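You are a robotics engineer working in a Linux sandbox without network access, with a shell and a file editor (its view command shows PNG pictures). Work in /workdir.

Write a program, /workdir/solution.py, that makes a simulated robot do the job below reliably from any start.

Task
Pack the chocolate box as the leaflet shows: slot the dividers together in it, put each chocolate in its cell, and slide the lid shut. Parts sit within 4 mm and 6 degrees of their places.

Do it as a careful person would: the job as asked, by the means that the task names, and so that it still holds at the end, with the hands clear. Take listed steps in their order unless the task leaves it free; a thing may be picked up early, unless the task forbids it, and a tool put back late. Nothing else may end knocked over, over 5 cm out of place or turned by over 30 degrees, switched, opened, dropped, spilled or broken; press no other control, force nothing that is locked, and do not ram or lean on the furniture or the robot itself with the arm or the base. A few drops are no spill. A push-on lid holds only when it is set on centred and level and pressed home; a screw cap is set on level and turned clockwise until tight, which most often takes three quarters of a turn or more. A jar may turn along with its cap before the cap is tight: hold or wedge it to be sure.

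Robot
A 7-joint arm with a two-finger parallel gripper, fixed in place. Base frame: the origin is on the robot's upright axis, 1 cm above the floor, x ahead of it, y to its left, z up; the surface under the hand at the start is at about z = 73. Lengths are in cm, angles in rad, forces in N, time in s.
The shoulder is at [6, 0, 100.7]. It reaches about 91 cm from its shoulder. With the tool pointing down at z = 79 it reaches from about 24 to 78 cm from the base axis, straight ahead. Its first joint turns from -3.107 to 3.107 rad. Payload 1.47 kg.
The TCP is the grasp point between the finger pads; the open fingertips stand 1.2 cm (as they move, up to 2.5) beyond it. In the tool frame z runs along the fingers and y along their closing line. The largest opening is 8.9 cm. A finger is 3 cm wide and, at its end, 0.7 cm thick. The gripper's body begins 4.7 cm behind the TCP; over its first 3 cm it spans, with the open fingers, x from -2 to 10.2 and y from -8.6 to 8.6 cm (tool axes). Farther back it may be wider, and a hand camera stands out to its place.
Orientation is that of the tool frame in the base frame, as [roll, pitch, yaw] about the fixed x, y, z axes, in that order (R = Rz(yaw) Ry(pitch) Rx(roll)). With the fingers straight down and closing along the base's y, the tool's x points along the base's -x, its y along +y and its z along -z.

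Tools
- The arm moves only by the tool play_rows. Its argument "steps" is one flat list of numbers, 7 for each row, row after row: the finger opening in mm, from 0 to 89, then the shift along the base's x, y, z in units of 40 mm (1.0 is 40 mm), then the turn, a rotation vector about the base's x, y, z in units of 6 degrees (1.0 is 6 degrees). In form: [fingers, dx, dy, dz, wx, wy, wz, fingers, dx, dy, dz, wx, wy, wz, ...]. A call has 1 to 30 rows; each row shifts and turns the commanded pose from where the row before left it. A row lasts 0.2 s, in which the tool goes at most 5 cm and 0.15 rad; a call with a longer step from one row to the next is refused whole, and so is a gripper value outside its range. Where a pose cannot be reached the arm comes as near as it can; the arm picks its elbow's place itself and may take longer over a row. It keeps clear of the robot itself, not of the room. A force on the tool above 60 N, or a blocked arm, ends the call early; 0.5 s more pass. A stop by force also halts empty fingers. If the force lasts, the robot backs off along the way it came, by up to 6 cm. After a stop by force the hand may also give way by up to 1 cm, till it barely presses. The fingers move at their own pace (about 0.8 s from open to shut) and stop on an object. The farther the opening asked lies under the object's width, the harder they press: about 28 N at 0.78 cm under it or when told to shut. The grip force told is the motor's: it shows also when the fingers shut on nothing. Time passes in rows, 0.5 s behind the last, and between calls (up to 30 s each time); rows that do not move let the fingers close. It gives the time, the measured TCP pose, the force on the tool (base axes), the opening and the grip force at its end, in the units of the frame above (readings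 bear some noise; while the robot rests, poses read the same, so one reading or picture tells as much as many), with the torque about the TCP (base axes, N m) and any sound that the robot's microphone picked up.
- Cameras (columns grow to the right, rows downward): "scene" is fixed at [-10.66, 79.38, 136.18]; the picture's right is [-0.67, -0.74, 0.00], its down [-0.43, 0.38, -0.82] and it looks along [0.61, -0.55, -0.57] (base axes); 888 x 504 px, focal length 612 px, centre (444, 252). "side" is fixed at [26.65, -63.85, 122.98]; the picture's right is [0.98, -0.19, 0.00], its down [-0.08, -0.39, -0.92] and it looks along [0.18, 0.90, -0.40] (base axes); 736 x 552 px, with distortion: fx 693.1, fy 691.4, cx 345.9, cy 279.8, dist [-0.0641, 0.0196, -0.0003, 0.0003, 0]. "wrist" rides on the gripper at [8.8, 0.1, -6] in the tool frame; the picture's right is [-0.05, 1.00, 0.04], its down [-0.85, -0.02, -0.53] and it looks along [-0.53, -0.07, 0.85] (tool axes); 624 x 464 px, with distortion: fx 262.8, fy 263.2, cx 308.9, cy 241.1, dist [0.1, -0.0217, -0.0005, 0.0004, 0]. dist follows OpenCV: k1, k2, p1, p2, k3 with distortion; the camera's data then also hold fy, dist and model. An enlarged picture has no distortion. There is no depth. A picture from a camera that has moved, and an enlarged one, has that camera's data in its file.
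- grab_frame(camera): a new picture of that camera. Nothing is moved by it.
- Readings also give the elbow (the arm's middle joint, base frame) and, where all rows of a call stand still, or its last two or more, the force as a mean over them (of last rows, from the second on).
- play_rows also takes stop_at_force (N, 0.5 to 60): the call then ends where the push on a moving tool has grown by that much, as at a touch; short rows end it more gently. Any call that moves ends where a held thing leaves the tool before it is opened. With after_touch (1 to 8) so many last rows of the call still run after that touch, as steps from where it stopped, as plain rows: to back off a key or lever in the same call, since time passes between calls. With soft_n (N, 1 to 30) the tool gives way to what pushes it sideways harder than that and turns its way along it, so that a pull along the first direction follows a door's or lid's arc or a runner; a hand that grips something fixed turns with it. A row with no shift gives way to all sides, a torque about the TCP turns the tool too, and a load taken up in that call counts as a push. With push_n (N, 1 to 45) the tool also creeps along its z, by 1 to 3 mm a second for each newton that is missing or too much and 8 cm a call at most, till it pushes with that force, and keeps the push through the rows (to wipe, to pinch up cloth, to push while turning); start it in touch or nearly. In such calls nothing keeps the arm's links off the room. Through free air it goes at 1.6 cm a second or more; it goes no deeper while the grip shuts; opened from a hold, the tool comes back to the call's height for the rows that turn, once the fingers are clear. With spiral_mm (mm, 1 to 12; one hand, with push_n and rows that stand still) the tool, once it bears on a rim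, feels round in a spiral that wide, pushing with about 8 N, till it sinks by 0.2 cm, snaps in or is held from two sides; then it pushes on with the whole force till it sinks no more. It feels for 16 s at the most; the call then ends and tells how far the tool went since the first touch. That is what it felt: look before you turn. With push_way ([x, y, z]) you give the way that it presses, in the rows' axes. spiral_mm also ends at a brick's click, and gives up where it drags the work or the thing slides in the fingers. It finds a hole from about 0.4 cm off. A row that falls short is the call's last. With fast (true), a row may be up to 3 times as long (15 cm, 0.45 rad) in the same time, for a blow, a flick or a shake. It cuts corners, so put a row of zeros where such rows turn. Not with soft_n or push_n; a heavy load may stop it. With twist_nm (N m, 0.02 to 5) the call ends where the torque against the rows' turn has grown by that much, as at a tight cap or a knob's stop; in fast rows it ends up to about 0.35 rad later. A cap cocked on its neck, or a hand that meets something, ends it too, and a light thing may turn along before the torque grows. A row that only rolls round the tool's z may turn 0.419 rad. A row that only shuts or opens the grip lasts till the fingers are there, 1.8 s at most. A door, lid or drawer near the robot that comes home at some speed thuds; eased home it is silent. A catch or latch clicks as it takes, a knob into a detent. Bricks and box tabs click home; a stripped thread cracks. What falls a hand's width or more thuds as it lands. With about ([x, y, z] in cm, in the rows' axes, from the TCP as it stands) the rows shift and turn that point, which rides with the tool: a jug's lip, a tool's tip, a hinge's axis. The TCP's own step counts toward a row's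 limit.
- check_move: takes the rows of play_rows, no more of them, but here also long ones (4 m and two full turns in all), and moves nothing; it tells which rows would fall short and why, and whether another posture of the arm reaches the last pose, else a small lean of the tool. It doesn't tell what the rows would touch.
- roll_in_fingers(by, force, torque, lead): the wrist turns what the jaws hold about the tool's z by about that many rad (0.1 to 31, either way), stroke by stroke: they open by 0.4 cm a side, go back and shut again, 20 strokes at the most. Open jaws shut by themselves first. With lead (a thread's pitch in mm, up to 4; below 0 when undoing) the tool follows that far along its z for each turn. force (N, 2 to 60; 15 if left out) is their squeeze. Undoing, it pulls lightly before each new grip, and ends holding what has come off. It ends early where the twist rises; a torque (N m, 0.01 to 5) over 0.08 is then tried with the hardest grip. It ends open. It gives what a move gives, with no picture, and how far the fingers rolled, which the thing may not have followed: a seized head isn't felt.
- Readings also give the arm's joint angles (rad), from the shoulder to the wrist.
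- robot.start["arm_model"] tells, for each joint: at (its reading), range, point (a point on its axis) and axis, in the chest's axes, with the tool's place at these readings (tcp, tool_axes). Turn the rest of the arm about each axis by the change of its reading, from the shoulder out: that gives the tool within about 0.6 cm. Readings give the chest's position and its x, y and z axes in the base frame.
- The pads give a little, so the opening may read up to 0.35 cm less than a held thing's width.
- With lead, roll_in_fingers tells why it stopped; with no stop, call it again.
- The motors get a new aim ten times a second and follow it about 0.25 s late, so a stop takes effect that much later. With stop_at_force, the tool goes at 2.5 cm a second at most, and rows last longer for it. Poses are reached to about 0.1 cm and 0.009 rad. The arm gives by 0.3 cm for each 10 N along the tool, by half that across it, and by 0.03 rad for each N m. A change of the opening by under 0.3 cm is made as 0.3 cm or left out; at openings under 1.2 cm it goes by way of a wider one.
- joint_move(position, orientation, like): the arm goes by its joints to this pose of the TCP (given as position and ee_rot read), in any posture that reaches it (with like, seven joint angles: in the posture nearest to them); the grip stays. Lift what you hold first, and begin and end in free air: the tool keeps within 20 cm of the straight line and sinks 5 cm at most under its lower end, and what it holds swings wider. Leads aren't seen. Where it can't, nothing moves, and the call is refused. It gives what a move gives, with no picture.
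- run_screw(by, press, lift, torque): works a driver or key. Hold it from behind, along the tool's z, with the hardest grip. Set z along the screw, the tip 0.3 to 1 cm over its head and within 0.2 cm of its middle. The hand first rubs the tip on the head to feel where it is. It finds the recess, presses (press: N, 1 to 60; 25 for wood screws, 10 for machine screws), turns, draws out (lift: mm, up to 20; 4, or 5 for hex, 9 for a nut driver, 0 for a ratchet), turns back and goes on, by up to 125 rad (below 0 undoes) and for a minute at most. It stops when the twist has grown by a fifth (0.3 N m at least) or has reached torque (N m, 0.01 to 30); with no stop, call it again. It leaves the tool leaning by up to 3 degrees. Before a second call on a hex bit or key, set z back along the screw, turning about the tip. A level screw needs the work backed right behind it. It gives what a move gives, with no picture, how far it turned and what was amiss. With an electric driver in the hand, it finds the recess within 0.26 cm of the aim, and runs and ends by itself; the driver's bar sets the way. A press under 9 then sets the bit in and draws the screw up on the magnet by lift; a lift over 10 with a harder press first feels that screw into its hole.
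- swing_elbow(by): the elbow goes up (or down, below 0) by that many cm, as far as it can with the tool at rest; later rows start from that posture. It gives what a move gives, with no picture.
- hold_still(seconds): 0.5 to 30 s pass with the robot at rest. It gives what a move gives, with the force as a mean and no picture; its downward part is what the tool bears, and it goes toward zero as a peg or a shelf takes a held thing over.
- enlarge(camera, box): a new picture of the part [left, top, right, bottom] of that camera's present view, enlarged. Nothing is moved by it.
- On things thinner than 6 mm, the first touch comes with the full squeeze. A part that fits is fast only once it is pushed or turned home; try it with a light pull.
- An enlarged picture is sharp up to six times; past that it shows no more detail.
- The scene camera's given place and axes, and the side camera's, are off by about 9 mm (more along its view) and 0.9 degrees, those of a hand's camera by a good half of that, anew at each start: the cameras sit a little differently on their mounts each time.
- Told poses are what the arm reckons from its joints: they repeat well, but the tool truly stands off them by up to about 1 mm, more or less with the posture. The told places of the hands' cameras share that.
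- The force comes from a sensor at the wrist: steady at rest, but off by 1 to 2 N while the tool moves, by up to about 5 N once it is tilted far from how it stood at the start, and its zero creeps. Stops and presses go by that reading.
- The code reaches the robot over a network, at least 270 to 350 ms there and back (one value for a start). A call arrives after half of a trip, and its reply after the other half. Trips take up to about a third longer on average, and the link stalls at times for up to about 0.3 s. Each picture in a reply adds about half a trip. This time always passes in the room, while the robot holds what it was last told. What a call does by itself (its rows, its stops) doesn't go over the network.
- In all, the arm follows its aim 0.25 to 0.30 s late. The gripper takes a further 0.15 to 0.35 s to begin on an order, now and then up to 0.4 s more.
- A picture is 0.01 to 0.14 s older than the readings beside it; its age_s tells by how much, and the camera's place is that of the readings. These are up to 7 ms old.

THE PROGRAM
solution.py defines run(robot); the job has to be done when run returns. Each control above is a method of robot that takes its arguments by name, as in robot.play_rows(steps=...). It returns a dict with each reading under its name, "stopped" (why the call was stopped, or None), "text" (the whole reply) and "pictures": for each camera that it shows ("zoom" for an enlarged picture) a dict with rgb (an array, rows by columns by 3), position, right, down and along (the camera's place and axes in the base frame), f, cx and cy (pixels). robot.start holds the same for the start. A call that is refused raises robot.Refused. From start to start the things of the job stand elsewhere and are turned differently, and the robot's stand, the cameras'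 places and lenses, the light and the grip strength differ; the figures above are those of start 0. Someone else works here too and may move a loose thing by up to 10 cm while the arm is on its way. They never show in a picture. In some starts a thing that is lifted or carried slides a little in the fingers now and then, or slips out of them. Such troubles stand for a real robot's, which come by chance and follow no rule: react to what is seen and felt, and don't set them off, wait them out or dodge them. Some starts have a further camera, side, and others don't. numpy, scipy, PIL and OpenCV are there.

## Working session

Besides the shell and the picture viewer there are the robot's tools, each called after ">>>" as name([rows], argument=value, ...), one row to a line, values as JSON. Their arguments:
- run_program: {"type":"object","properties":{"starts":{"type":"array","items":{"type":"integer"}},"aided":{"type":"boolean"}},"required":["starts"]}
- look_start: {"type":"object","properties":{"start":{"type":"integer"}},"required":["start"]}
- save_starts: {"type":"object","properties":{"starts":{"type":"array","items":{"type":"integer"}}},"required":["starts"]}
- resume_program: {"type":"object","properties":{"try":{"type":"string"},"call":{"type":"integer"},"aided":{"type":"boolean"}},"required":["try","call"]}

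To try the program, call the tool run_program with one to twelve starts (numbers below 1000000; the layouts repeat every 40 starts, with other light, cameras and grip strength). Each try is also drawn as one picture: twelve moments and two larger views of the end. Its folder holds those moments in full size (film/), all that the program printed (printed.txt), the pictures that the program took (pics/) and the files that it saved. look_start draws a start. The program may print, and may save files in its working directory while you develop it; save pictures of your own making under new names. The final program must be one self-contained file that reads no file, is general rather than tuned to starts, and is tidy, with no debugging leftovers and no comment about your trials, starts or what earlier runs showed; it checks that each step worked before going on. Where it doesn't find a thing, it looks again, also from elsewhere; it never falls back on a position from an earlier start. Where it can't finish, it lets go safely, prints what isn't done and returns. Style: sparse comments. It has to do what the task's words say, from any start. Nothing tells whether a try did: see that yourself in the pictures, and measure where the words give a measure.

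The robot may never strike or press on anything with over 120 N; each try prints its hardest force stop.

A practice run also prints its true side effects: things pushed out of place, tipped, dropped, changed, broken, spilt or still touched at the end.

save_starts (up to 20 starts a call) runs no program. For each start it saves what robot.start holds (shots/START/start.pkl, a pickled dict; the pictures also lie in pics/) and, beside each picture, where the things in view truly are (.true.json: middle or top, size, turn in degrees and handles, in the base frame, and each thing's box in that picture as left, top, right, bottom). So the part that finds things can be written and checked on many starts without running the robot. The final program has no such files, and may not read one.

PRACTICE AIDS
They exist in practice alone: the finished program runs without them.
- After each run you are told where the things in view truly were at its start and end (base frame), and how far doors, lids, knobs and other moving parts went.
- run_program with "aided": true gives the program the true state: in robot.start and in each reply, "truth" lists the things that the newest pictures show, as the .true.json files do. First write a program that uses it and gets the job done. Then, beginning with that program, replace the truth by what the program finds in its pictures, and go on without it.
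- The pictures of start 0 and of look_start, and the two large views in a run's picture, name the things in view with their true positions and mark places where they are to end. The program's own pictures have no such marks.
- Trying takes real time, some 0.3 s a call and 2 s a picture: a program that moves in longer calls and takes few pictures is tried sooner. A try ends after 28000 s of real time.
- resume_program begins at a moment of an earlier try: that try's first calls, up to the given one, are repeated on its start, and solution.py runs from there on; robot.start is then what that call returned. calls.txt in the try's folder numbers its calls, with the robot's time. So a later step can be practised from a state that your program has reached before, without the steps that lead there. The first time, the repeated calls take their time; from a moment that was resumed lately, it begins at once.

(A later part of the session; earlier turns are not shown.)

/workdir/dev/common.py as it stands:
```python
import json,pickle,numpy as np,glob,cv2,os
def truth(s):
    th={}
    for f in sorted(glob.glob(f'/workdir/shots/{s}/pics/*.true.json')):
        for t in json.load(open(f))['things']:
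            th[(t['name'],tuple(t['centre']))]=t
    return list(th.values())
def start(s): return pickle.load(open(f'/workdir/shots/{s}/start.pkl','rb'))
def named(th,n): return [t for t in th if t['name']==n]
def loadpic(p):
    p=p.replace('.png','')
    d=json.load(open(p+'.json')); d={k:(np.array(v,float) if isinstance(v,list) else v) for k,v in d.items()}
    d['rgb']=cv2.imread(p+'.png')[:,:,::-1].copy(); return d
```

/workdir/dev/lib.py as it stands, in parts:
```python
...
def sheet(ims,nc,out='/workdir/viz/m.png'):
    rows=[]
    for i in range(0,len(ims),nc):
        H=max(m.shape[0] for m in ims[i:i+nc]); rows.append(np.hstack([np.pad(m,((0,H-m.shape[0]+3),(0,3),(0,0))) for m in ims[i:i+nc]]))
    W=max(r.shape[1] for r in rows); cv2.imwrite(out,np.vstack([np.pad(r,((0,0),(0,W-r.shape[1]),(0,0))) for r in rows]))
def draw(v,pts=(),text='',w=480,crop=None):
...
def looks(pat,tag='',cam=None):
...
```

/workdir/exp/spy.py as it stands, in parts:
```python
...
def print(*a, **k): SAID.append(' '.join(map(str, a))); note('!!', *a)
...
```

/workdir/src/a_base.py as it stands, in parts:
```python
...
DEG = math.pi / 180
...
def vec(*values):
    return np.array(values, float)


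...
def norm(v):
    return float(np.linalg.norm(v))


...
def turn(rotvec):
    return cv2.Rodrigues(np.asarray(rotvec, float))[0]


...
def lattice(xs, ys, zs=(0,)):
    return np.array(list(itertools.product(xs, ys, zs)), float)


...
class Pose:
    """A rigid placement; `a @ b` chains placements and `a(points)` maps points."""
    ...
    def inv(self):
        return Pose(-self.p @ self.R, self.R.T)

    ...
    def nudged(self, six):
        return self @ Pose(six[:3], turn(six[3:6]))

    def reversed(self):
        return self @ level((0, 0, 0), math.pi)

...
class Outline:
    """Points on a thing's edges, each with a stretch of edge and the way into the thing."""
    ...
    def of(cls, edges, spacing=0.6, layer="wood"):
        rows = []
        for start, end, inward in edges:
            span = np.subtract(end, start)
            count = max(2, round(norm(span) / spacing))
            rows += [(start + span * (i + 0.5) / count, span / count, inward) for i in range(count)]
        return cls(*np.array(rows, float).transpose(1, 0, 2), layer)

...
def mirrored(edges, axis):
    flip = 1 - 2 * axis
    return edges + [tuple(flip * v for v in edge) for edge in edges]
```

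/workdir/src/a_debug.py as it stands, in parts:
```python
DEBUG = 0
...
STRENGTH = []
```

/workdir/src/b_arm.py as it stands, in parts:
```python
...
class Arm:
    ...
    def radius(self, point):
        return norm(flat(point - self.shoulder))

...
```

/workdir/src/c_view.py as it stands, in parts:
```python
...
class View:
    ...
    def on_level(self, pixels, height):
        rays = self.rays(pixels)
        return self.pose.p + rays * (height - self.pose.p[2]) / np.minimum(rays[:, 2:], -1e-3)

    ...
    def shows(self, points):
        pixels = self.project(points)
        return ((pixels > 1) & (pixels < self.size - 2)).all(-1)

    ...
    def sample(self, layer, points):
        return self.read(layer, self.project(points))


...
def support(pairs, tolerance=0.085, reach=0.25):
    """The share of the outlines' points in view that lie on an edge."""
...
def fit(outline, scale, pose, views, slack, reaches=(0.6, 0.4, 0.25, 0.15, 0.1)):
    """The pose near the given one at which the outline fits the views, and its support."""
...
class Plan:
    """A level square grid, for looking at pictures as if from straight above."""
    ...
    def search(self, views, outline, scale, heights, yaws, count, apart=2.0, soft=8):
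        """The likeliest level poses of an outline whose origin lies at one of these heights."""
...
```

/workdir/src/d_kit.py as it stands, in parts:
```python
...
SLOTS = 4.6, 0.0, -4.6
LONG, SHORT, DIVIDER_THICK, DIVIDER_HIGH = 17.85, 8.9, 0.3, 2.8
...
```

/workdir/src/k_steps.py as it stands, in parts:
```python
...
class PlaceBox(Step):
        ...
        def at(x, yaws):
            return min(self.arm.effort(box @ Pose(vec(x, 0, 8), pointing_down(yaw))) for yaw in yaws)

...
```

>>> run_program(starts=[1,3,6,9,12,14,17,22,29,36], aided=true)

```text
start 1: the program ran to its end; ended at 334 s after 153 calls; force stops 0; side effects: none; picture: runs/033_start1/film.png
truly, at the start (base frame, cm): chocolate box middle [50.6, 44.2, 75.8], turned 20.0 degrees; long divider middle [23.2, 67.3, 75.4], turned 39.0 degrees; short divider middle [25.6, 62.1, 75.4], turned -157.0 degrees; short divider middle [27.5, 57.3, 75.4], turned -152.0 degrees; short divider middle [27.3, 53.5, 75.4], turned -161.0 degrees; dark chocolate truffle middle [65.3, 13.4, 75.3], turned 28.0 degrees; gold foil praline middle [61.7, 18.6, 75.5], turned 67.0 degrees; white chocolate praline middle [58.3, 10.8, 75.1], turned -162.0 degrees; red foil praline middle [56.9, 14.7, 75.2], turned 118.0 degrees; white chocolate praline middle [66.4, 9.1, 75.1], turned 108.0 degrees; red foil praline middle [56.8, 23.7, 75.2], turned -135.0 degrees; dark chocolate truffle middle [60.9, 4.6, 75.3], turned 105.0 degrees; gold foil praline middle [53.7, 17.7, 75.5], turned 60.0 degrees; sliding lid middle [73.5, 23.6, 75.7], turned 110.0 degrees; chocolate platter middle [60.0, 13.9, 73.8], turned -51.0 degrees
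truly, at the end (base frame, cm): chocolate box middle [50.6, 44.3, 75.8], turned 20.0 degrees; long divider middle [44.8, 49.7, 73.6], turned 22.0 degrees; short divider middle [27.8, 61.6, 75.1], turned -105.0 degrees; short divider middle [27.8, 56.7, 74.8], turned -157.0 degrees; short divider middle [27.3, 51.4, 74.0], turned -161.0 degrees; dark chocolate truffle middle [65.3, 13.4, 75.3], turned 28.0 degrees; gold foil praline middle [61.7, 18.6, 75.5], turned 67.0 degrees; white chocolate praline middle [58.3, 10.8, 75.1], turned -162.0 degrees; red foil praline middle [56.9, 14.7, 75.2], turned 118.0 degrees; white chocolate praline middle [66.4, 9.1, 75.1], turned 108.0 degrees; red foil praline middle [56.8, 23.7, 75.2], turned -135.0 degrees; dark chocolate truffle middle [60.9, 4.6, 75.3], turned 105.0 degrees; gold foil praline middle [53.7, 17.7, 75.5], turned 60.0 degrees; sliding lid middle [73.5, 23.6, 75.7], turned 110.0 degrees; chocolate box leaflet middle [73.6, 60.3, 87.8], turned -42.0 degrees; divider block middle [26.3, 60.4, 74.2], turned -67.0 degrees
1 troubles; end

start 3: the program ran to its end; ended at 219 s after 97 calls; force stops 0; side effects: none; picture: runs/033_start3/film.png
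truly, at the start (base frame, cm): chocolate box middle [36.4, 55.0, 75.2], turned -125.0 degrees; long divider middle [15.1, 70.7, 74.4], turned 34.0 degrees; short divider middle [21.4, 68.9, 74.9], turned -143.0 degrees; short divider middle [24.3, 65.2, 74.9], turned -144.0 degrees; short divider middle [24.6, 62.6, 74.9], turned -142.0 degrees; dark chocolate truffle middle [43.0, 29.0, 74.9], turned 148.0 degrees; gold foil praline middle [35.2, 34.5, 75.0], turned 59.0 degrees; white chocolate praline middle [39.7, 32.1, 74.6], turned 180.0 degrees; red foil praline middle [48.1, 23.2, 74.7], turned -14.0 degrees; white chocolate praline middle [49.0, 32.2, 74.6], turned -116.0 degrees; red foil praline middle [52.2, 28.8, 74.7], turned 100.0 degrees; dark chocolate truffle middle [45.3, 35.6, 74.9], turned -49.0 degrees; gold foil praline middle [38.7, 38.1, 75.0], turned -15.0 degrees; sliding lid middle [64.6, 35.3, 75.0], turned -37.0 degrees; chocolate platter middle [44.4, 30.8, 73.3], turned -45.0 degrees
truly, at the end (base frame, cm): chocolate box middle [36.4, 55.0, 75.2], turned -125.0 degrees; long divider middle [28.9, 65.0, 74.7], turned 13.0 degrees; short divider middle [28.2, 59.6, 74.1], turned 169.0 degrees; short divider middle [24.8, 63.7, 74.6], turned -144.0 degrees; short divider middle [24.1, 63.2, 74.3], turned -144.0 degrees; dark chocolate truffle middle [43.0, 29.0, 74.9], turned 148.0 degrees; gold foil praline middle [35.2, 34.5, 75.0], turned 59.0 degrees; white chocolate praline middle [39.7, 32.1, 74.6], turned 180.0 degrees; red foil praline middle [48.1, 23.2, 74.7], turned -14.0 degrees; white chocolate praline middle [49.0, 32.2, 74.6], turned -116.0 degrees; red foil praline middle [52.2, 28.8, 74.7], turned 100.0 degrees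; dark chocolate truffle middle [45.3, 35.6, 74.9], turned -49.0 degrees; gold foil praline middle [38.7, 38.1, 75.0], turned -15.0 degrees; sliding lid middle [64.6, 35.3, 75.0], turned -37.0 degrees; divider block middle [23.3, 66.7, 73.7], turned -54.0 degrees; chocolate platter middle [44.4, 30.8, 73.3], turned -45.0 degrees
0 troubles; end

start 6: the program ran to its end; ended at 227 s after 102 calls; force stops 0; side effects: none; picture: runs/033_start6/film.png
truly, at the start (base frame, cm): chocolate box middle [55.9, 27.8, 77.3], turned -60.0 degrees; long divider middle [45.0, 59.7, 77.0], turned 24.0 degrees; short divider middle [43.4, 57.0, 77.0], turned -152.0 degrees; short divider middle [45.2, 53.7, 77.0], turned -152.0 degrees; short divider middle [46.9, 50.4, 77.0], turned -152.0 degrees; dark chocolate truffle middle [64.3, 9.9, 76.9], turned 101.0 degrees; gold foil praline middle [70.6, 6.5, 77.0], turned 114.0 degrees; white chocolate praline middle [71.7, 12.6, 76.6], turned -16.0 degrees; red foil praline middle [67.6, -6.8, 76.7], turned -136.0 degrees; white chocolate praline middle [66.3, 5.1, 76.6], turned 100.0 degrees; red foil praline middle [74.1, -2.5, 76.7], turned -87.0 degrees; dark chocolate truffle middle [65.7, 0.8, 76.9], turned -53.0 degrees; gold foil praline middle [73.3, 2.6, 77.0], turned -45.0 degrees; sliding lid middle [85.0, 13.0, 77.3], turned 96.0 degrees; chocolate platter middle [69.4, 3.6, 75.3], turned -77.0 degrees
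truly, at the end (base frame, cm): chocolate box middle [55.9, 27.8, 77.3], turned -60.0 degrees; long divider middle [49.7, 45.5, 75.1], turned 9.0 degrees; short divider middle [51.4, 41.5, 75.1], turned -153.0 degrees; short divider middle [53.0, 32.9, 77.0], turned -132.0 degrees; short divider middle [47.6, 50.9, 77.0], turned -151.0 degrees; dark chocolate truffle middle [64.3, 9.9, 76.9], turned 101.0 degrees; gold foil praline middle [70.6, 6.5, 77.0], turned 114.0 degrees; white chocolate praline middle [71.7, 12.6, 76.6], turned -16.0 degrees; red foil praline middle [67.6, -6.8, 76.7], turned -136.0 degrees; white chocolate praline middle [66.3, 5.1, 76.6], turned 100.0 degrees; red foil praline middle [74.1, -2.5, 76.7], turned -87.0 degrees; dark chocolate truffle middle [65.7, 0.8, 76.9], turned -53.0 degrees; gold foil praline middle [73.3, 2.6, 77.0], turned -45.0 degrees; sliding lid middle [85.0, 13.0, 77.3], turned 96.0 degrees; divider block middle [44.2, 55.5, 75.7], turned -62.0 degrees; chocolate box leaflet middle [73.6, 50.0, 87.8], turned -57.0 degrees
0 troubles; end

start 9: the program ran to its end; ended at 212 s after 96 calls; force stops 0; side effects: none; picture: runs/033_start9/film.png
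truly, at the start (base frame, cm): chocolate box middle [47.4, 37.6, 76.7], turned 104.0 degrees; long divider middle [32.9, 59.5, 76.3], turned 13.0 degrees; short divider middle [31.8, 54.9, 76.3], turned -170.0 degrees; short divider middle [32.6, 53.1, 76.3], turned -170.0 degrees; short divider middle [33.2, 49.4, 76.3], turned 10.0 degrees; dark chocolate truffle middle [48.8, 18.4, 76.3], turned 91.0 degrees; gold foil praline middle [54.1, 5.6, 76.4], turned -83.0 degrees; white chocolate praline middle [51.8, 10.8, 76.0], turned -139.0 degrees; red foil praline middle [58.2, 4.9, 76.1], turned -157.0 degrees; white chocolate praline middle [58.4, 16.4, 76.0], turned 48.0 degrees; red foil praline middle [62.4, 3.3, 76.1], turned 91.0 degrees; dark chocolate truffle middle [54.5, 19.3, 76.3], turned -85.0 degrees; gold foil praline middle [61.5, 10.7, 76.4], turned 112.0 degrees; sliding lid middle [66.7, 32.8, 76.6], turned -85.0 degrees; divider block middle [32.2, 55.0, 75.1], turned -80.0 degrees
truly, at the end (base frame, cm): chocolate box middle [47.4, 37.6, 76.7], turned 104.0 degrees; long divider middle [34.6, 56.2, 76.0], turned 11.0 degrees; short divider middle [32.0, 53.7, 75.7], turned -170.0 degrees; short divider middle [33.1, 52.2, 76.4], turned -170.0 degrees; short divider middle [37.2, 39.0, 74.5], turned -27.0 degrees; dark chocolate truffle middle [48.8, 18.4, 76.3], turned 91.0 degrees; gold foil praline middle [54.1, 5.6, 76.4], turned -83.0 degrees; white chocolate praline middle [51.8, 10.8, 76.0], turned -139.0 degrees; red foil praline middle [58.2, 4.9, 76.1], turned -157.0 degrees; white chocolate praline middle [58.4, 16.4, 76.0], turned 48.0 degrees; red foil praline middle [62.4, 3.3, 76.1], turned 91.0 degrees; dark chocolate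 truffle middle [54.5, 19.3, 76.3], turned -85.0 degrees; gold foil praline middle [61.5, 10.7, 76.4], turned 112.0 degrees; sliding lid middle [66.7, 32.8, 76.6], turned -85.0 degrees; divider block middle [32.3, 54.1, 75.1], turned -80.0 degrees; chocolate platter middle [56.1, 11.0, 74.7], turned -64.0 degrees
0 troubles; end

start 12: the program ran to its end; ended at 204 s after 96 calls; force stops 0; side effects: cb long was dropped, not set down; picture: runs/033_start12/film.png
truly, at the start (base frame, cm): chocolate box middle [25.8, 52.6, 76.0], turned -154.0 degrees; long divider middle [3.8, 73.1, 75.7], turned 84.0 degrees; short divider middle [8.9, 70.7, 75.7], turned -90.0 degrees; short divider middle [10.9, 70.5, 75.7], turned -86.0 degrees; short divider middle [16.3, 70.7, 75.7], turned -90.0 degrees; dark chocolate truffle middle [38.8, 32.3, 75.6], turned 152.0 degrees; gold foil praline middle [33.7, 41.0, 75.7], turned -23.0 degrees; white chocolate praline middle [34.6, 35.3, 75.3], turned 32.0 degrees; red foil praline middle [40.8, 39.0, 75.4], turned -176.0 degrees; white chocolate praline middle [39.6, 26.7, 75.3], turned 139.0 degrees; red foil praline middle [44.8, 26.7, 75.4], turned -55.0 degrees; dark chocolate truffle middle [38.4, 43.7, 75.6], turned -70.0 degrees; gold foil praline middle [43.2, 31.6, 75.7], turned 31.0 degrees; sliding lid middle [56.3, 41.8, 75.8], turned -54.0 degrees; chocolate platter middle [40.0, 33.9, 74.0], turned -60.0 degrees; lid rest middle [58.1, 38.0, 74.3], turned -81.0 degrees
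truly, at the end (base frame, cm): chocolate box middle [25.9, 52.6, 76.0], turned -153.0 degrees; long divider middle [16.4, 60.8, 73.9], turned 53.0 degrees; short divider middle [9.0, 70.7, 75.7], turned -90.0 degrees; short divider middle [11.0, 70.5, 75.7], turned -86.0 degrees; short divider middle [16.4, 70.2, 75.7], turned -90.0 degrees; dark chocolate truffle middle [38.8, 32.3, 75.6], turned 152.0 degrees; gold foil praline middle [33.7, 41.0, 75.7], turned -23.0 degrees; white chocolate praline middle [34.6, 35.3, 75.3], turned 32.0 degrees; red foil praline middle [40.8, 39.0, 75.4], turned -176.0 degrees; white chocolate praline middle [39.6, 26.7, 75.3], turned 139.0 degrees; red foil praline middle [44.8, 26.7, 75.4], turned -55.0 degrees; dark chocolate truffle middle [38.4, 43.7, 75.6], turned -70.0 degrees; gold foil praline middle [43.2, 31.6, 75.7], turned 31.0 degrees; sliding lid middle [56.3, 41.8, 75.8], turned -54.0 degrees; divider block middle [10.9, 70.7, 74.5], turned 0.0 degrees; chocolate box leaflet middle [48.2, 77.0, 87.9], turned -24.0 degrees
0 troubles; end

start 14: the program ran to its end; ended at 208 s after 96 calls; force stops 0; side effects: none; picture: runs/033_start14/film.png
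truly, at the start (base frame, cm): chocolate box middle [28.4, 43.4, 75.8], turned -91.0 degrees; long divider middle [12.2, 65.9, 75.5], turned 34.0 degrees; short divider middle [15.1, 61.6, 75.5], turned -145.0 degrees; short divider middle [17.1, 58.8, 75.5], turned -145.0 degrees; short divider middle [19.1, 55.9, 75.5], turned -145.0 degrees; dark chocolate truffle middle [51.1, 38.8, 75.4], turned -58.0 degrees; gold foil praline middle [64.3, 37.7, 75.6], turned 64.0 degrees; white chocolate praline middle [64.2, 42.1, 75.2], turned -60.0 degrees; red foil praline middle [69.7, 38.0, 75.3], turned -139.0 degrees; white chocolate praline middle [56.8, 45.1, 75.2], turned 116.0 degrees; red foil praline middle [67.1, 45.6, 75.3], turned -68.0 degrees; dark chocolate truffle middle [52.4, 46.2, 75.4], turned 169.0 degrees; gold foil praline middle [56.1, 37.9, 75.6], turned -144.0 degrees; sliding lid middle [42.6, 25.9, 75.8], turned 19.0 degrees; lid rest middle [45.1, 26.6, 74.3], turned -8.0 degrees
truly, at the end (base frame, cm): chocolate box middle [28.5, 43.5, 75.8], turned -91.0 degrees; long divider middle [12.9, 62.6, 74.9], turned 36.0 degrees; short divider middle [15.1, 61.6, 75.5], turned -144.0 degrees; short divider middle [17.0, 58.7, 75.5], turned -144.0 degrees; short divider middle [19.3, 56.0, 75.5], turned -144.0 degrees; dark chocolate truffle middle [51.1, 38.8, 75.4], turned -58.0 degrees; gold foil praline middle [64.3, 37.7, 75.6], turned 64.0 degrees; white chocolate praline middle [64.2, 42.1, 75.2], turned -60.0 degrees; red foil praline middle [69.7, 38.0, 75.3], turned -139.0 degrees; white chocolate praline middle [56.8, 45.1, 75.2], turned 116.0 degrees; red foil praline middle [67.1, 45.6, 75.3], turned -68.0 degrees; dark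 chocolate truffle middle [52.4, 46.2, 75.4], turned 169.0 degrees; gold foil praline middle [56.1, 37.9, 75.6], turned -144.0 degrees; sliding lid middle [42.6, 25.9, 75.8], turned 19.0 degrees; divider block middle [16.1, 60.2, 74.3], turned -54.0 degrees; chocolate box leaflet middle [43.3, 76.6, 87.8], turned -39.0 degrees
1 troubles; end

start 17: the program ran to its end; ended at 267 s after 130 calls; force stops 0; side effects: cb short0 was dropped, not set down; picture: runs/033_start17/film.png
truly, at the start (base frame, cm): chocolate box middle [54.6, 20.7, 75.5], turned -142.0 degrees; long divider middle [39.4, 57.5, 75.1], turned 10.0 degrees; short divider middle [41.3, 52.6, 75.1], turned -179.0 degrees; short divider middle [41.4, 49.1, 75.1], turned -179.0 degrees; short divider middle [41.4, 45.6, 75.1], turned -179.0 degrees; dark chocolate truffle middle [66.8, -9.1, 75.1], turned -87.0 degrees; gold foil praline middle [69.2, -1.2, 75.2], turned -65.0 degrees; white chocolate praline middle [70.1, -13.6, 74.9], turned -101.0 degrees; red foil praline middle [65.6, 3.5, 75.0], turned 29.0 degrees; white chocolate praline middle [61.4, 0.9, 74.9], turned 83.0 degrees; red foil praline middle [63.5, -14.6, 75.0], turned -143.0 degrees; dark chocolate truffle middle [61.2, -9.5, 75.1], turned -41.0 degrees; gold foil praline middle [62.6, -4.0, 75.2], turned -174.0 degrees; sliding lid middle [49.5, -6.7, 75.1], turned -168.0 degrees; lid rest middle [49.1, -4.9, 73.9], turned 102.0 degrees; chocolate platter middle [65.5, -4.8, 73.6], turned 101.0 degrees
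truly, at the end (base frame, cm): chocolate box middle [60.3, 27.3, 75.5], turned -142.0 degrees; long divider middle [60.3, 27.3, 75.0], turned 38.0 degrees; short divider middle [41.2, 52.5, 75.1], turned -179.0 degrees; short divider middle [41.6, 49.0, 75.1], turned -179.0 degrees; short divider middle [48.0, 38.7, 74.6], turned 162.0 degrees; dark chocolate truffle middle [66.8, -9.1, 75.1], turned -87.0 degrees; gold foil praline middle [69.2, -1.2, 75.2], turned -65.0 degrees; white chocolate praline middle [70.1, -13.6, 74.9], turned -101.0 degrees; red foil praline middle [65.6, 3.5, 75.0], turned 29.0 degrees; white chocolate praline middle [61.4, 0.9, 74.9], turned 83.0 degrees; red foil praline middle [63.5, -14.6, 75.0], turned -143.0 degrees; dark chocolate truffle middle [61.2, -9.5, 75.1], turned -41.0 degrees; gold foil praline middle [62.6, -4.0, 75.2], turned -174.0 degrees; sliding lid middle [49.5, -6.7, 75.1], turned -168.0 degrees; divider block middle [41.3, 50.8, 74.0], turned -89.0 degrees; bread basket middle [31.9, 85.5, 75.4], turned -77.0 degrees
0 troubles; end

start 22: the program ran to its end; ended at 218 s after 106 calls; force stops 0; side effects: none; picture: runs/033_start22/film.png
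truly, at the start (base frame, cm): chocolate box middle [43.9, 43.6, 76.4], turned -51.0 degrees; long divider middle [16.0, 46.2, 76.0], turned 73.0 degrees; short divider middle [17.1, 43.9, 76.0], turned -112.0 degrees; short divider middle [18.5, 41.4, 76.0], turned -103.0 degrees; short divider middle [24.1, 41.1, 76.0], turned -112.0 degrees; dark chocolate truffle middle [33.0, 19.0, 76.0], turned 20.0 degrees; gold foil praline middle [41.6, 12.8, 76.1], turned -79.0 degrees; white chocolate praline middle [36.7, 15.8, 75.8], turned -150.0 degrees; red foil praline middle [47.2, 6.7, 75.9], turned 103.0 degrees; white chocolate praline middle [49.1, 17.0, 75.8], turned -28.0 degrees; red foil praline middle [52.4, 11.8, 75.9], turned 98.0 degrees; dark chocolate truffle middle [43.7, 19.1, 76.0], turned 52.0 degrees; gold foil praline middle [36.7, 23.6, 76.1], turned -79.0 degrees; sliding lid middle [60.9, 29.3, 76.0], turned -150.0 degrees; chocolate platter middle [43.4, 16.7, 74.4], turned -39.0 degrees
truly, at the end (base frame, cm): chocolate box middle [44.0, 43.6, 76.4], turned -51.0 degrees; long divider middle [18.4, 45.6, 76.2], turned 68.0 degrees; short divider middle [16.9, 43.9, 76.0], turned -111.0 degrees; short divider middle [18.6, 41.3, 75.5], turned -113.0 degrees; short divider middle [31.5, 39.3, 74.2], turned -81.0 degrees; dark chocolate truffle middle [33.0, 19.0, 76.0], turned 20.0 degrees; gold foil praline middle [41.6, 12.8, 76.1], turned -79.0 degrees; white chocolate praline middle [36.7, 15.8, 75.8], turned -150.0 degrees; red foil praline middle [47.2, 6.7, 75.9], turned 103.0 degrees; white chocolate praline middle [49.1, 17.0, 75.8], turned -28.0 degrees; red foil praline middle [52.4, 11.8, 75.9], turned 98.0 degrees;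 dark chocolate truffle middle [43.7, 19.1, 76.0], turned 52.0 degrees; gold foil praline middle [36.7, 23.6, 76.1], turned -79.0 degrees; sliding lid middle [60.9, 29.3, 76.0], turned -150.0 degrees; divider block middle [18.7, 43.2, 74.8], turned -21.0 degrees; chocolate platter middle [43.4, 16.7, 74.4], turned -39.0 degrees
0 troubles; end

start 29: the program ran to its end; ended at 226 s after 113 calls; force stops 0; side effects: none; picture: runs/033_start29/film.png
truly, at the start (base frame, cm): chocolate box middle [41.5, 34.1, 76.3], turned 126.0 degrees; long divider middle [19.5, 59.4, 76.0], turned 52.0 degrees; short divider middle [23.8, 54.9, 76.0], turned -116.0 degrees; short divider middle [27.2, 53.3, 76.0], turned -116.0 degrees; short divider middle [30.5, 51.7, 76.0], turned -116.0 degrees; dark chocolate truffle middle [42.5, 6.4, 75.9], turned -176.0 degrees; gold foil praline middle [46.1, -1.3, 76.0], turned -117.0 degrees; white chocolate praline middle [45.7, 3.1, 75.6], turned 81.0 degrees; red foil praline middle [51.0, -7.7, 75.7], turned 153.0 degrees; white chocolate praline middle [52.8, 2.1, 75.6], turned -14.0 degrees; red foil praline middle [58.5, -1.8, 75.7], turned -36.0 degrees; dark chocolate truffle middle [50.5, 8.6, 75.9], turned -54.0 degrees; gold foil praline middle [45.9, 9.1, 76.0], turned 147.0 degrees; sliding lid middle [66.5, 17.2, 76.0], turned -72.0 degrees; chocolate box leaflet middle [53.0, 57.5, 87.7], turned -36.0 degrees; lid rest middle [60.9, 17.2, 74.6], turned -129.0 degrees
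truly, at the end (base frame, cm): chocolate box middle [41.5, 34.2, 76.3], turned 126.0 degrees; long divider middle [41.5, 34.3, 75.9], turned 126.0 degrees; short divider middle [23.9, 54.9, 76.0], turned -116.0 degrees; short divider middle [38.1, 38.9, 77.4], turned -132.0 degrees; short divider middle [30.6, 51.6, 76.0], turned -116.0 degrees; dark chocolate truffle middle [42.5, 6.4, 75.9], turned -176.0 degrees; gold foil praline middle [46.1, -1.3, 76.0], turned -117.0 degrees; white chocolate praline middle [45.7, 3.1, 75.6], turned 81.0 degrees; red foil praline middle [51.0, -7.7, 75.7], turned 153.0 degrees; white chocolate praline middle [52.8, 2.1, 75.6], turned -14.0 degrees; red foil praline middle [58.5, -1.8, 75.7], turned -36.0 degrees; dark chocolate truffle middle [50.5, 8.6, 75.9], turned -54.0 degrees; gold foil praline middle [45.9, 9.1, 76.0], turned 147.0 degrees; sliding lid middle [66.5, 17.2, 76.0], turned -72.0 degrees; divider block middle [25.6, 54.1, 74.7], turned -26.0 degrees; chocolate box leaflet middle [53.0, 57.5, 87.7], turned -36.0 degrees
0 troubles; end

start 36: the program ran to its end; ended at 274 s after 123 calls; force stops 0; side effects: cb short2 was dropped, not set down; picture: runs/033_start36/film.png
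truly, at the start (base frame, cm): chocolate box middle [18.3, 40.8, 76.9], turned 2.0 degrees; long divider middle [-0.7, 72.4, 76.5], turned 23.0 degrees; short divider middle [-2.5, 68.2, 76.5], turned -173.0 degrees; short divider middle [0.7, 63.3, 76.5], turned -166.0 degrees; short divider middle [1.5, 59.8, 76.5], turned 14.0 degrees; dark chocolate truffle middle [32.2, 23.2, 76.5], turned 88.0 degrees; gold foil praline middle [40.9, 18.4, 76.6], turned -22.0 degrees; white chocolate praline middle [36.9, 23.4, 76.2], turned 110.0 degrees; red foil praline middle [49.1, 14.7, 76.3], turned -13.0 degrees; white chocolate praline middle [37.9, 28.0, 76.2], turned -142.0 degrees; red foil praline middle [51.2, 19.7, 76.3], turned 162.0 degrees; dark chocolate truffle middle [32.4, 30.1, 76.5], turned 2.0 degrees; gold foil praline middle [43.8, 24.9, 76.6], turned 2.0 degrees; sliding lid middle [45.8, 45.5, 76.4], turned -8.0 degrees; chocolate platter middle [41.6, 23.6, 74.9], turned -29.0 degrees; lid rest middle [44.8, 43.9, 75.2], turned -73.0 degrees
truly, at the end (base frame, cm): chocolate box middle [18.3, 40.9, 76.9], turned 2.0 degrees; long divider middle [18.4, 40.9, 76.4], turned -178.0 degrees; short divider middle [-2.4, 68.1, 76.5], turned -173.0 degrees; short divider middle [14.9, 50.4, 74.8], turned 147.0 degrees; short divider middle [6.4, 53.3, 76.0], turned -21.0 degrees; dark chocolate truffle middle [32.2, 23.2, 76.5], turned 88.0 degrees; gold foil praline middle [40.9, 18.4, 76.6], turned -22.0 degrees; white chocolate praline middle [36.9, 23.4, 76.2], turned 110.0 degrees; red foil praline middle [49.1, 14.7, 76.3], turned -13.0 degrees; white chocolate praline middle [37.9, 28.0, 76.2], turned -142.0 degrees; red foil praline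 middle [51.2, 19.7, 76.3], turned 162.0 degrees; dark chocolate truffle middle [32.4, 30.1, 76.5], turned 2.0 degrees; gold foil praline middle [43.8, 24.9, 76.6], turned 2.0 degrees; sliding lid middle [45.8, 45.5, 76.4], turned -8.0 degrees; divider block middle [0.2, 65.1, 75.3], turned -77.0 degrees
0 troubles; end
```

```bash
cd /workdir/dev && cat > t_flat.py <<'E'
from lib import *
def scenes(pat='033'):
    L=list(looks(pat,'fallen_look'))
    for i in range(0,len(L),3): yield L[i:i+3]
if __name__=='__main__':
  ims=[]
  for i,S in enumerate(scenes()):
    l=S[1]; ims.append(draw(l.view,text='%d %s'%(i,[t['tilt'] for t in l.truth if t['name'].endswith('divider')]),w=260))
  sheet(ims,6)
  print([t for t in l.truth if t['name'].endswith('divider')][-2:])
E
python t_flat.py
```

```text
[{'name': 'short divider', 'centre': [33.1, 52.2, 76.4], 'size': [8.9, 0.3, 2.8], 'yaw': -170.0, 'tilt': 8, 'foot_top_z': [75.0, 77.7]}, {'name': 'short divider', 'centre': [37.2, 39.0, 74.5], 'size': [8.9, 0.3, 2.8], 'yaw': -27.0, 'tilt': 90, 'foot_top_z': [74.4, 74.7]}]
```

View /workdir/viz/m.png

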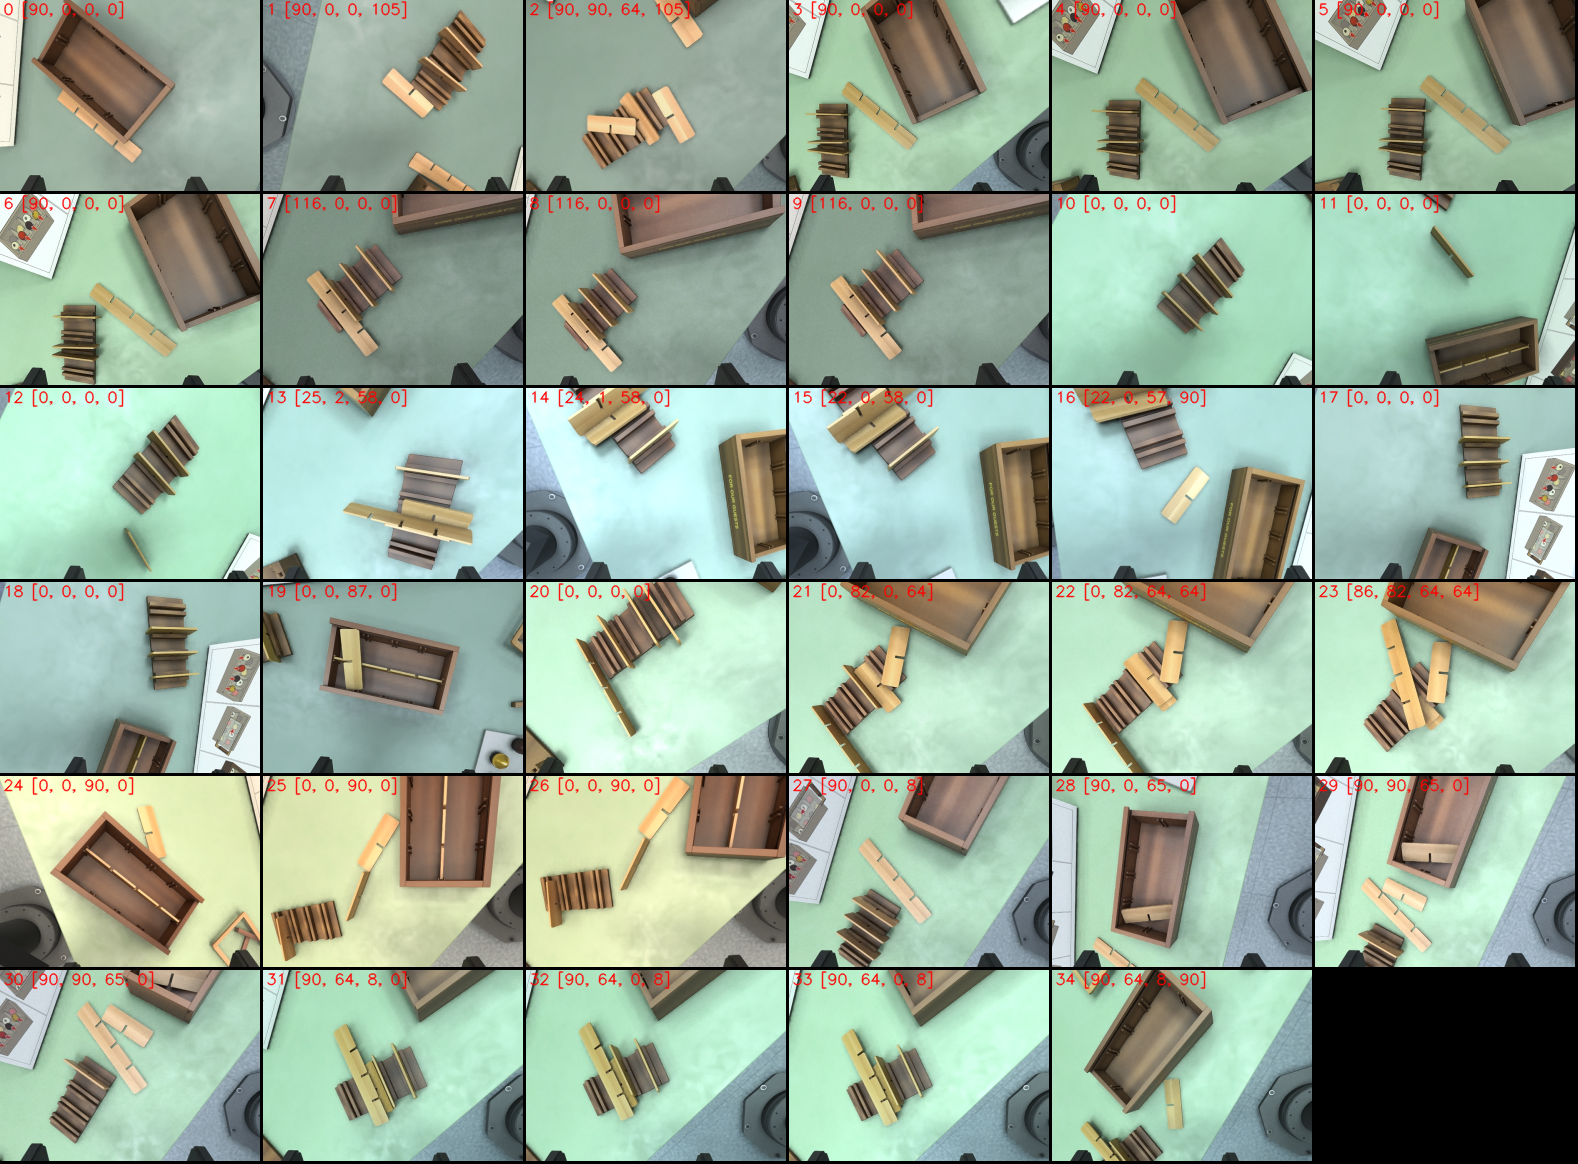

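```bash
cd /workdir && cat > src/g_fallen.py <<'E'
# A fallen divider's frame lies in the middle of its upper face, with z out of it and y to the top edge.

def divider_face(length, width=DIVIDER_HIGH):
    x, y = length / 2, width / 2
    return Outline.of(mirrored([(vec(0.3 - x, y, 0), vec(x - 0.3, y, 0), -Y)], Y)
                      + 2 * mirrored([(vec(x, 0.3 - y, 0), vec(x, y - 0.3, 0), -X)], X))


def notched(views, face, length, scale):
    """How much darker the places of the notches are than the wood beside them."""
    notches = lattice(SLOTS, (0.4, 0.7, 1.0)) if length == LONG else lattice((0,), (-0.4, -0.7, -1.0))
    spots = face(scale * (notches[:, None] + lattice(np.arange(-6, 7) / 10, (0,))))
    wood = np.vstack([view.sample(view.wood, spots) for view in views])
    dips = 1 - wood[:, 4:9].min(1) / np.maximum(wood[:, [0, -1]].min(1), 20)
    return float(np.nanmedian(np.append(dips, 0)))


def fit_fallen(views, length, scale, guess, slack=(1, 1, 1, 0.4, 0.2, 0.1)):
    """A fallen divider's pose, the right way round, and its support."""
    face, score = fit(divider_face(length), scale, guess, views, slack, (0.9, 0.7, 0.5, 0.4, 0.25, 0.15, 0.1))
    (_, weak), (face, strong) = sorted(((pose, notched(views, pose, length, scale)) for pose in (face, face.reversed())),
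                                       key=lambda pair: pair[1])
    if DEBUG: STRENGTH.append((score, strong, weak))
    return face, score * min(1.0, (strong - abs(weak)) / 0.12)


def fallen_in(views, centre, radius, table, scale):
    """Pairs of length and pose of the dividers that lie or lean within the radius."""
    plan, fits, found = Plan(centre, radius + 6, 0.3), [], []
    for length, roll in itertools.product((LONG, SHORT), (0, 0.6, 1.0)):
        outline, yaws = divider_face(length, DIVIDER_HIGH * math.cos(roll)), np.arange(0, 180, 50 / length) * DEG
        for guess in plan.search(views, outline, scale, table + np.arange(0.3, 5.2, 0.8), yaws, 5, 1.0):
            fits += [(length, *fit_fallen(views, length, scale, guess.nudged(vec(0, 0, 0, angle, 0, 0))))
                     for angle in {roll, -roll}]
    for length, face, score in sorted(fits, key=lambda row: -row[2]):
        if score > 0.45 and all(norm(face.p - other.p) > 1 for _, other in found):
            found.append((length, face))
            if DEBUG: face.score = score
    return found


E
cd dev && cat > t_fall.py <<'E'
from t_flat import *
import lib; lib.DEBUG=1
ims=[]; pick=[int(a) for a in sys.argv[1:]]
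for i,S in enumerate(scenes()):
    if i in (4,5,6,8,9,15,18,32,33,26) or pick and i not in pick: continue
    l=S[0]; V=[s.view for s in S]; t0=time.time()
    c=l.view.on_level([l.view.size/2],l.table+1.5)[0]
    F=fallen_in(V,c,18,l.table,l.scale)
    T=[t for t in l.truth if t['name'].endswith('divider')]; out=[]; used=set()
    for t in T:
        m=[(norm(f(-0.15*Z)-t['centre']),k) for k,(n,f) in enumerate(F) if (n==LONG)==t['name'].startswith('long')]
        d,k=min(m,default=(9,0))
        if d<1:
            f=F[k][1]; used.add(k); out.append('%s%d:%d s%.2f e%s'%(t['name'][0],t['tilt'],math.acos(f.y[2])/DEG,f.score,(f(-0.15*Z)-t['centre']).round(1)))
        elif t['tilt']>10: out.append('MISS %s%d(%d)'%(t['name'][0],t['tilt'],sum(v.shows(vec(*t['centre'])) for v in V)))
    out+=['FALSE %.0f s%.2f'%(n,f.score) for k,(n,f) in enumerate(F) if k not in used]
    print(i,'%.0fs'%(time.time()-t0),' | '.join(out),flush=True)
    if pick: ims+=[draw(v,[divider_face(n).at(f,l.scale).points for n,f in F],i,520) for v in V]
if ims: sheet(ims,3)
E
python t_fall.py
```

```text
0 6s l90:95 s0.81 e[-0.  -0.   0.2] | FALSE 9 s0.80 | FALSE 9 s0.75
1 6s l90:91 s1.00 e[-0.1 -0.   0.1] | s105:103 s0.82 e[-0.1 -0.   0. ] | FALSE 9 s0.89 | FALSE 18 s0.47
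2 7s l90:92 s0.97 e[-0.1 -0.1 -0. ] | s90:92 s0.94 e[-0.1 -0.   0.1] | s64:69 s0.66 e[ 0.1 -0.2  0.3] | s105:101 s0.81 e[ 0.1 -0.   0.1] | FALSE 9 s0.95 | FALSE 18 s0.90 | FALSE 18 s0.67 | FALSE 18 s0.55
3 6s l90:90 s0.90 e[-0.   0.1 -0. ] | FALSE 9 s0.92 | FALSE 9 s0.91
7 6s l116:108 s0.85 e[-0.1  0.  -0.1] | FALSE 9 s0.85 | FALSE 9 s0.84 | FALSE 18 s0.58
10 6s 
11 6s s0:7 s0.58 e[ 0.1 -0.   0.6]
12 6s s0:5 s0.75 e[ 0.1 -0.1  0.2]
13 6s l25:31 s0.62 e[-0.2  0.   0.3] | s58:57 s0.67 e[ 0.1 -0.2 -0.1] | FALSE 9 s0.79 | FALSE 9 s0.57 | FALSE 9 s0.55 | FALSE 9 s0.51 | FALSE 9 s0.47 | FALSE 9 s0.47 | FALSE 18 s0.45
14 6s l24:29 s0.62 e[-0.1 -0.   0.3] | s58:59 s0.72 e[ 0.3 -0.1  0.2] | FALSE 9 s0.85 | FALSE 9 s0.59 | FALSE 18 s0.54
16 6s l22:28 s0.63 e[-0.2  0.   0.2] | s57:59 s0.75 e[ 0.1 -0.1 -0.1] | s90:89 s0.82 e[-0.   0.1  0.1] | FALSE 9 s0.84 | FALSE 9 s0.68 | FALSE 18 s0.67 | FALSE 18 s0.59 | FALSE 9 s0.58
17 6s 
19 6s s87:88 s0.98 e[0.  0.1 0.2] | s0:82 s0.70 e[-0.4  0.3 -0.4] | FALSE 18 s0.67 | FALSE 9 s0.64
20 6s l0:5 s0.85 e[-0.1  0.2  0.1] | FALSE 9 s0.70 | FALSE 9 s0.70
21 6s s82:81 s0.92 e[-0.1  0.   0.1] | s64:50 s0.70 e[-0.  -0.1  0.6] | FALSE 9 s0.84 | FALSE 18 s0.79 | FALSE 18 s0.49
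22 6s l0:6 s0.84 e[-0.1  0.2 -0. ] | s82:82 s0.89 e[-0.   0.1  0. ] | s64:73 s0.83 e[ 0.   0.2 -0.1] | s64:73 s0.83 e[0.7 0.7 0.2] | FALSE 18 s0.72 | FALSE 18 s0.57 | FALSE 9 s0.48
23 6s l86:84 s0.96 e[-0.  -0.   0.1] | s82:82 s0.87 e[-0.1  0.1  0. ] | s64:95 s0.92 e[-0.   0.3  0.9] | MISS s64(3) | FALSE 9 s0.92 | FALSE 18 s0.49 | FALSE 9 s0.45
24 6s s90:88 s0.74 e[0.  0.1 0.1]
25 6s s0:3 s0.75 e[-0.3  0.9 -0.1] | s90:89 s0.74 e[-0.1  0.   0. ]
27 6s l90:89 s0.96 e[-0.   0.1  0.1] | s0:9 s0.66 e[-0.1  0.2  0. ] | s8:20 s0.67 e[-0.   0.1  0. ] | FALSE 9 s0.94 | FALSE 9 s0.89
28 6s l90:90 s1.00 e[0.  0.  0.1] | s65:72 s0.75 e[ 0.1  0.1 -0. ] | FALSE 9 s0.95 | FALSE 9 s0.95 | FALSE 9 s0.60
29 6s l90:91 s0.94 e[-0.1  0.1  0.1] | s90:91 s0.92 e[-0.1  0.   0.1] | MISS s65(3) | s0:27 s0.53 e[0.  0.  0.6] | FALSE 9 s0.93 | FALSE 9 s0.86 | FALSE 9 s0.61
30 6s l90:90 s0.96 e[-0.1  0.1  0.1] | s90:88 s0.83 e[-0.   0.1  0. ] | s65:65 s0.75 e[0.  0.1 0.1] | FALSE 9 s0.94 | FALSE 9 s0.91 | FALSE 9 s0.56
31 6s l90:90 s0.91 e[0. 0. 0.] | MISS s64(3) | FALSE 9 s0.88 | FALSE 9 s0.85
34 6s MISS l90(2) | MISS s64(1) | s90:90 s0.84 e[-0.1  0.   0.1] | FALSE 9 s0.88
```

```bash
cd /workdir && cat > src/g_fallen.py <<'E'
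# A face's frame lies in its middle, with z out of the divider and y towards the top edge.

def divider_face(length, width=DIVIDER_HIGH):
    x, y = length / 2, width / 2
    return Outline.of(mirrored([(vec(0.3 - x, y, 0), vec(x - 0.3, y, 0), -Y)], Y)
                      + 2 * mirrored([(vec(x, 0.3 - y, 0), vec(x, y - 0.3, 0), -X)], X))


def looks_like_face(views, face, length, scale):
    """Near 1 for even wood that stops at both ends and is dark at the notches."""
    def wood(points):
        return np.vstack([view.sample(view.wood, face(scale * points)) for view in views])

    def typical(values):
        return float(np.nanmedian(np.append(values, 0)))

    def dip(spots):
        rows = wood(spots[:, None] + lattice(np.arange(-6, 7) / 10, (0,)))
        return typical(1 - rows[:, 4:9].min(1) / np.maximum(rows[:, [0, -1]].min(1), 20))

    notches = lattice(SLOTS, (0.4, 0.7, 1.0)) if length == LONG else lattice((0,), (-0.4, -0.7, -1.0))
    stations = [-length / 2 - 0.8, *np.linspace(0.6 - length / 2, length / 2 - 0.6, 4), length / 2 + 0.8]
    before, *inside, after = (typical(wood(lattice((x,), np.linspace(-1, 1, 5)))) for x in stations)
    bright = max(*inside, 20)
    marks = ((dip(notches) - abs(dip(-notches))) / 0.12, min(inside) / bright / 0.75,
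             min(inside[0] - before, inside[-1] - after) / bright / 0.12)
    return np.prod(np.clip(marks, 0, 1) ** (1, 3, 1))


def fallen_in(views, centre, radius, table, scale):
    """Pairs of length and face of the dividers that lie or lean within the radius."""
    plan, fits, found = Plan(centre, radius + 6, 0.3), [], []
    for length, roll in itertools.product((LONG, SHORT), (0, 0.6, 1.0)):
        outline = divider_face(length, DIVIDER_HIGH * math.cos(roll))
        heights, yaws = table + np.arange(0.3, 5.2, 0.8), np.arange(0, 180, 50 / length) * DEG
        for guess in plan.search(views, outline, scale, heights, yaws, 8, 1.0):
            for angle in {roll, -roll}:
                pose, score = fit(divider_face(length), scale, guess @ Pose(R=turn(X * angle)), views,
                                  (1, 1, 1, 0.4, 0.2, 0.1), (0.9, 0.7, 0.5, 0.4, 0.25, 0.15, 0.1))
                fits += [(score * looks_like_face(views, face, length, scale), length, face)
                         for face in (pose, pose.reversed())]
    for score, length, face in sorted(fits, key=lambda row: -row[0]):
        taken = any((abs(other.inv()(face.p)) < (max(size, length) / 2, 1, 0.7)).all() for size, other in found)
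        if score > 0.55 and not taken:
            found.append((length, face))
            if DEBUG: face.score = score
    return found


E
cd dev && python t_fall.py
```

```text
0 7s l90:95 s0.81 e[-0.  -0.   0.2]
1 7s MISS l90(3) | s105:103 s0.82 e[-0.1 -0.   0. ]
2 7s l90:92 s0.97 e[-0.1 -0.1 -0. ] | s90:92 s0.94 e[-0.1 -0.   0.1] | s64:69 s0.66 e[ 0.1 -0.2  0.3] | s105:101 s0.81 e[ 0.1 -0.   0.1] | FALSE 18 s0.67 | FALSE 18 s0.55
3 7s l90:90 s0.90 e[-0.   0.1 -0. ]
7 7s l116:108 s0.85 e[-0.1  0.  -0.1]
10 7s 
11 7s s0:7 s0.58 e[ 0.1 -0.   0.6]
12 7s s0:5 s0.75 e[ 0.1 -0.1  0.2]
13 7s l25:31 s0.62 e[-0.2  0.   0.3] | s58:57 s0.67 e[ 0.1 -0.2 -0.1]
14 7s l24:29 s0.62 e[-0.1 -0.   0.3] | s58:59 s0.72 e[ 0.3 -0.1  0.2]
16 7s l22:28 s0.63 e[-0.2  0.   0.2] | s57:59 s0.75 e[ 0.1 -0.1 -0.1] | s90:89 s0.82 e[-0.   0.1  0.1] | FALSE 18 s0.64 | FALSE 18 s0.59
17 7s 
19 7s s87:88 s0.98 e[0.  0.1 0.2] | s0:82 s0.70 e[-0.4  0.3 -0.4] | FALSE 9 s0.64
20 7s l0:5 s0.85 e[-0.1  0.2  0.1]
21 7s l0:5 s0.85 e[-0.1  0.2  0.1] | s82:81 s0.92 e[-0.1  0.   0.1] | s64:80 s0.65 e[-0.   0.1 -0.1] | FALSE 9 s0.70
22 7s l0:6 s0.84 e[-0.1  0.2 -0. ] | s82:82 s0.87 e[-0.   0.1  0. ] | MISS s64(3) | MISS s64(3)
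23 7s l86:84 s0.96 e[-0.  -0.   0.1] | s82:82 s0.87 e[-0.1  0.1  0. ] | MISS s64(3) | MISS s64(3)
24 7s s90:88 s0.74 e[0.  0.1 0.1]
25 7s s0:3 s0.68 e[-0.3  0.9 -0.1] | s90:89 s0.74 e[-0.1  0.   0. ]
27 7s l90:89 s0.96 e[-0.   0.1  0.1] | s0:9 s0.66 e[-0.1  0.2  0. ] | s8:20 s0.67 e[-0.   0.1  0. ]
28 7s l90:90 s1.00 e[0.  0.  0.1] | MISS s65(3)
29 7s l90:91 s0.94 e[-0.1  0.1  0.1] | s90:91 s0.92 e[-0.1  0.   0.1] | MISS s65(3) | s0:86 s0.61 e[-0.4  0.4 -0.6]
30 7s l90:90 s0.96 e[-0.1  0.1  0.1] | s90:88 s0.83 e[-0.   0.1  0. ] | MISS s65(3) | FALSE 9 s0.56
31 7s l90:90 s0.91 e[0. 0. 0.] | MISS s64(3)
34 7s MISS l90(2) | MISS s64(1) | s8:5 s0.70 e[-0.1  0.3  0. ] | s90:90 s0.84 e[-0.1  0.   0.1]
```

```bash
cd /workdir/dev && python t_fall.py 2 19 21 29 >/dev/null; python -c "
import cv2; m=cv2.imread('/workdir/viz/m.png'); cv2.imwrite('/workdir/viz/m.png',cv2.resize(m,None,fx=.8,fy=.8,interpolation=cv2.INTER_AREA))"
```

```text
(no output)
```

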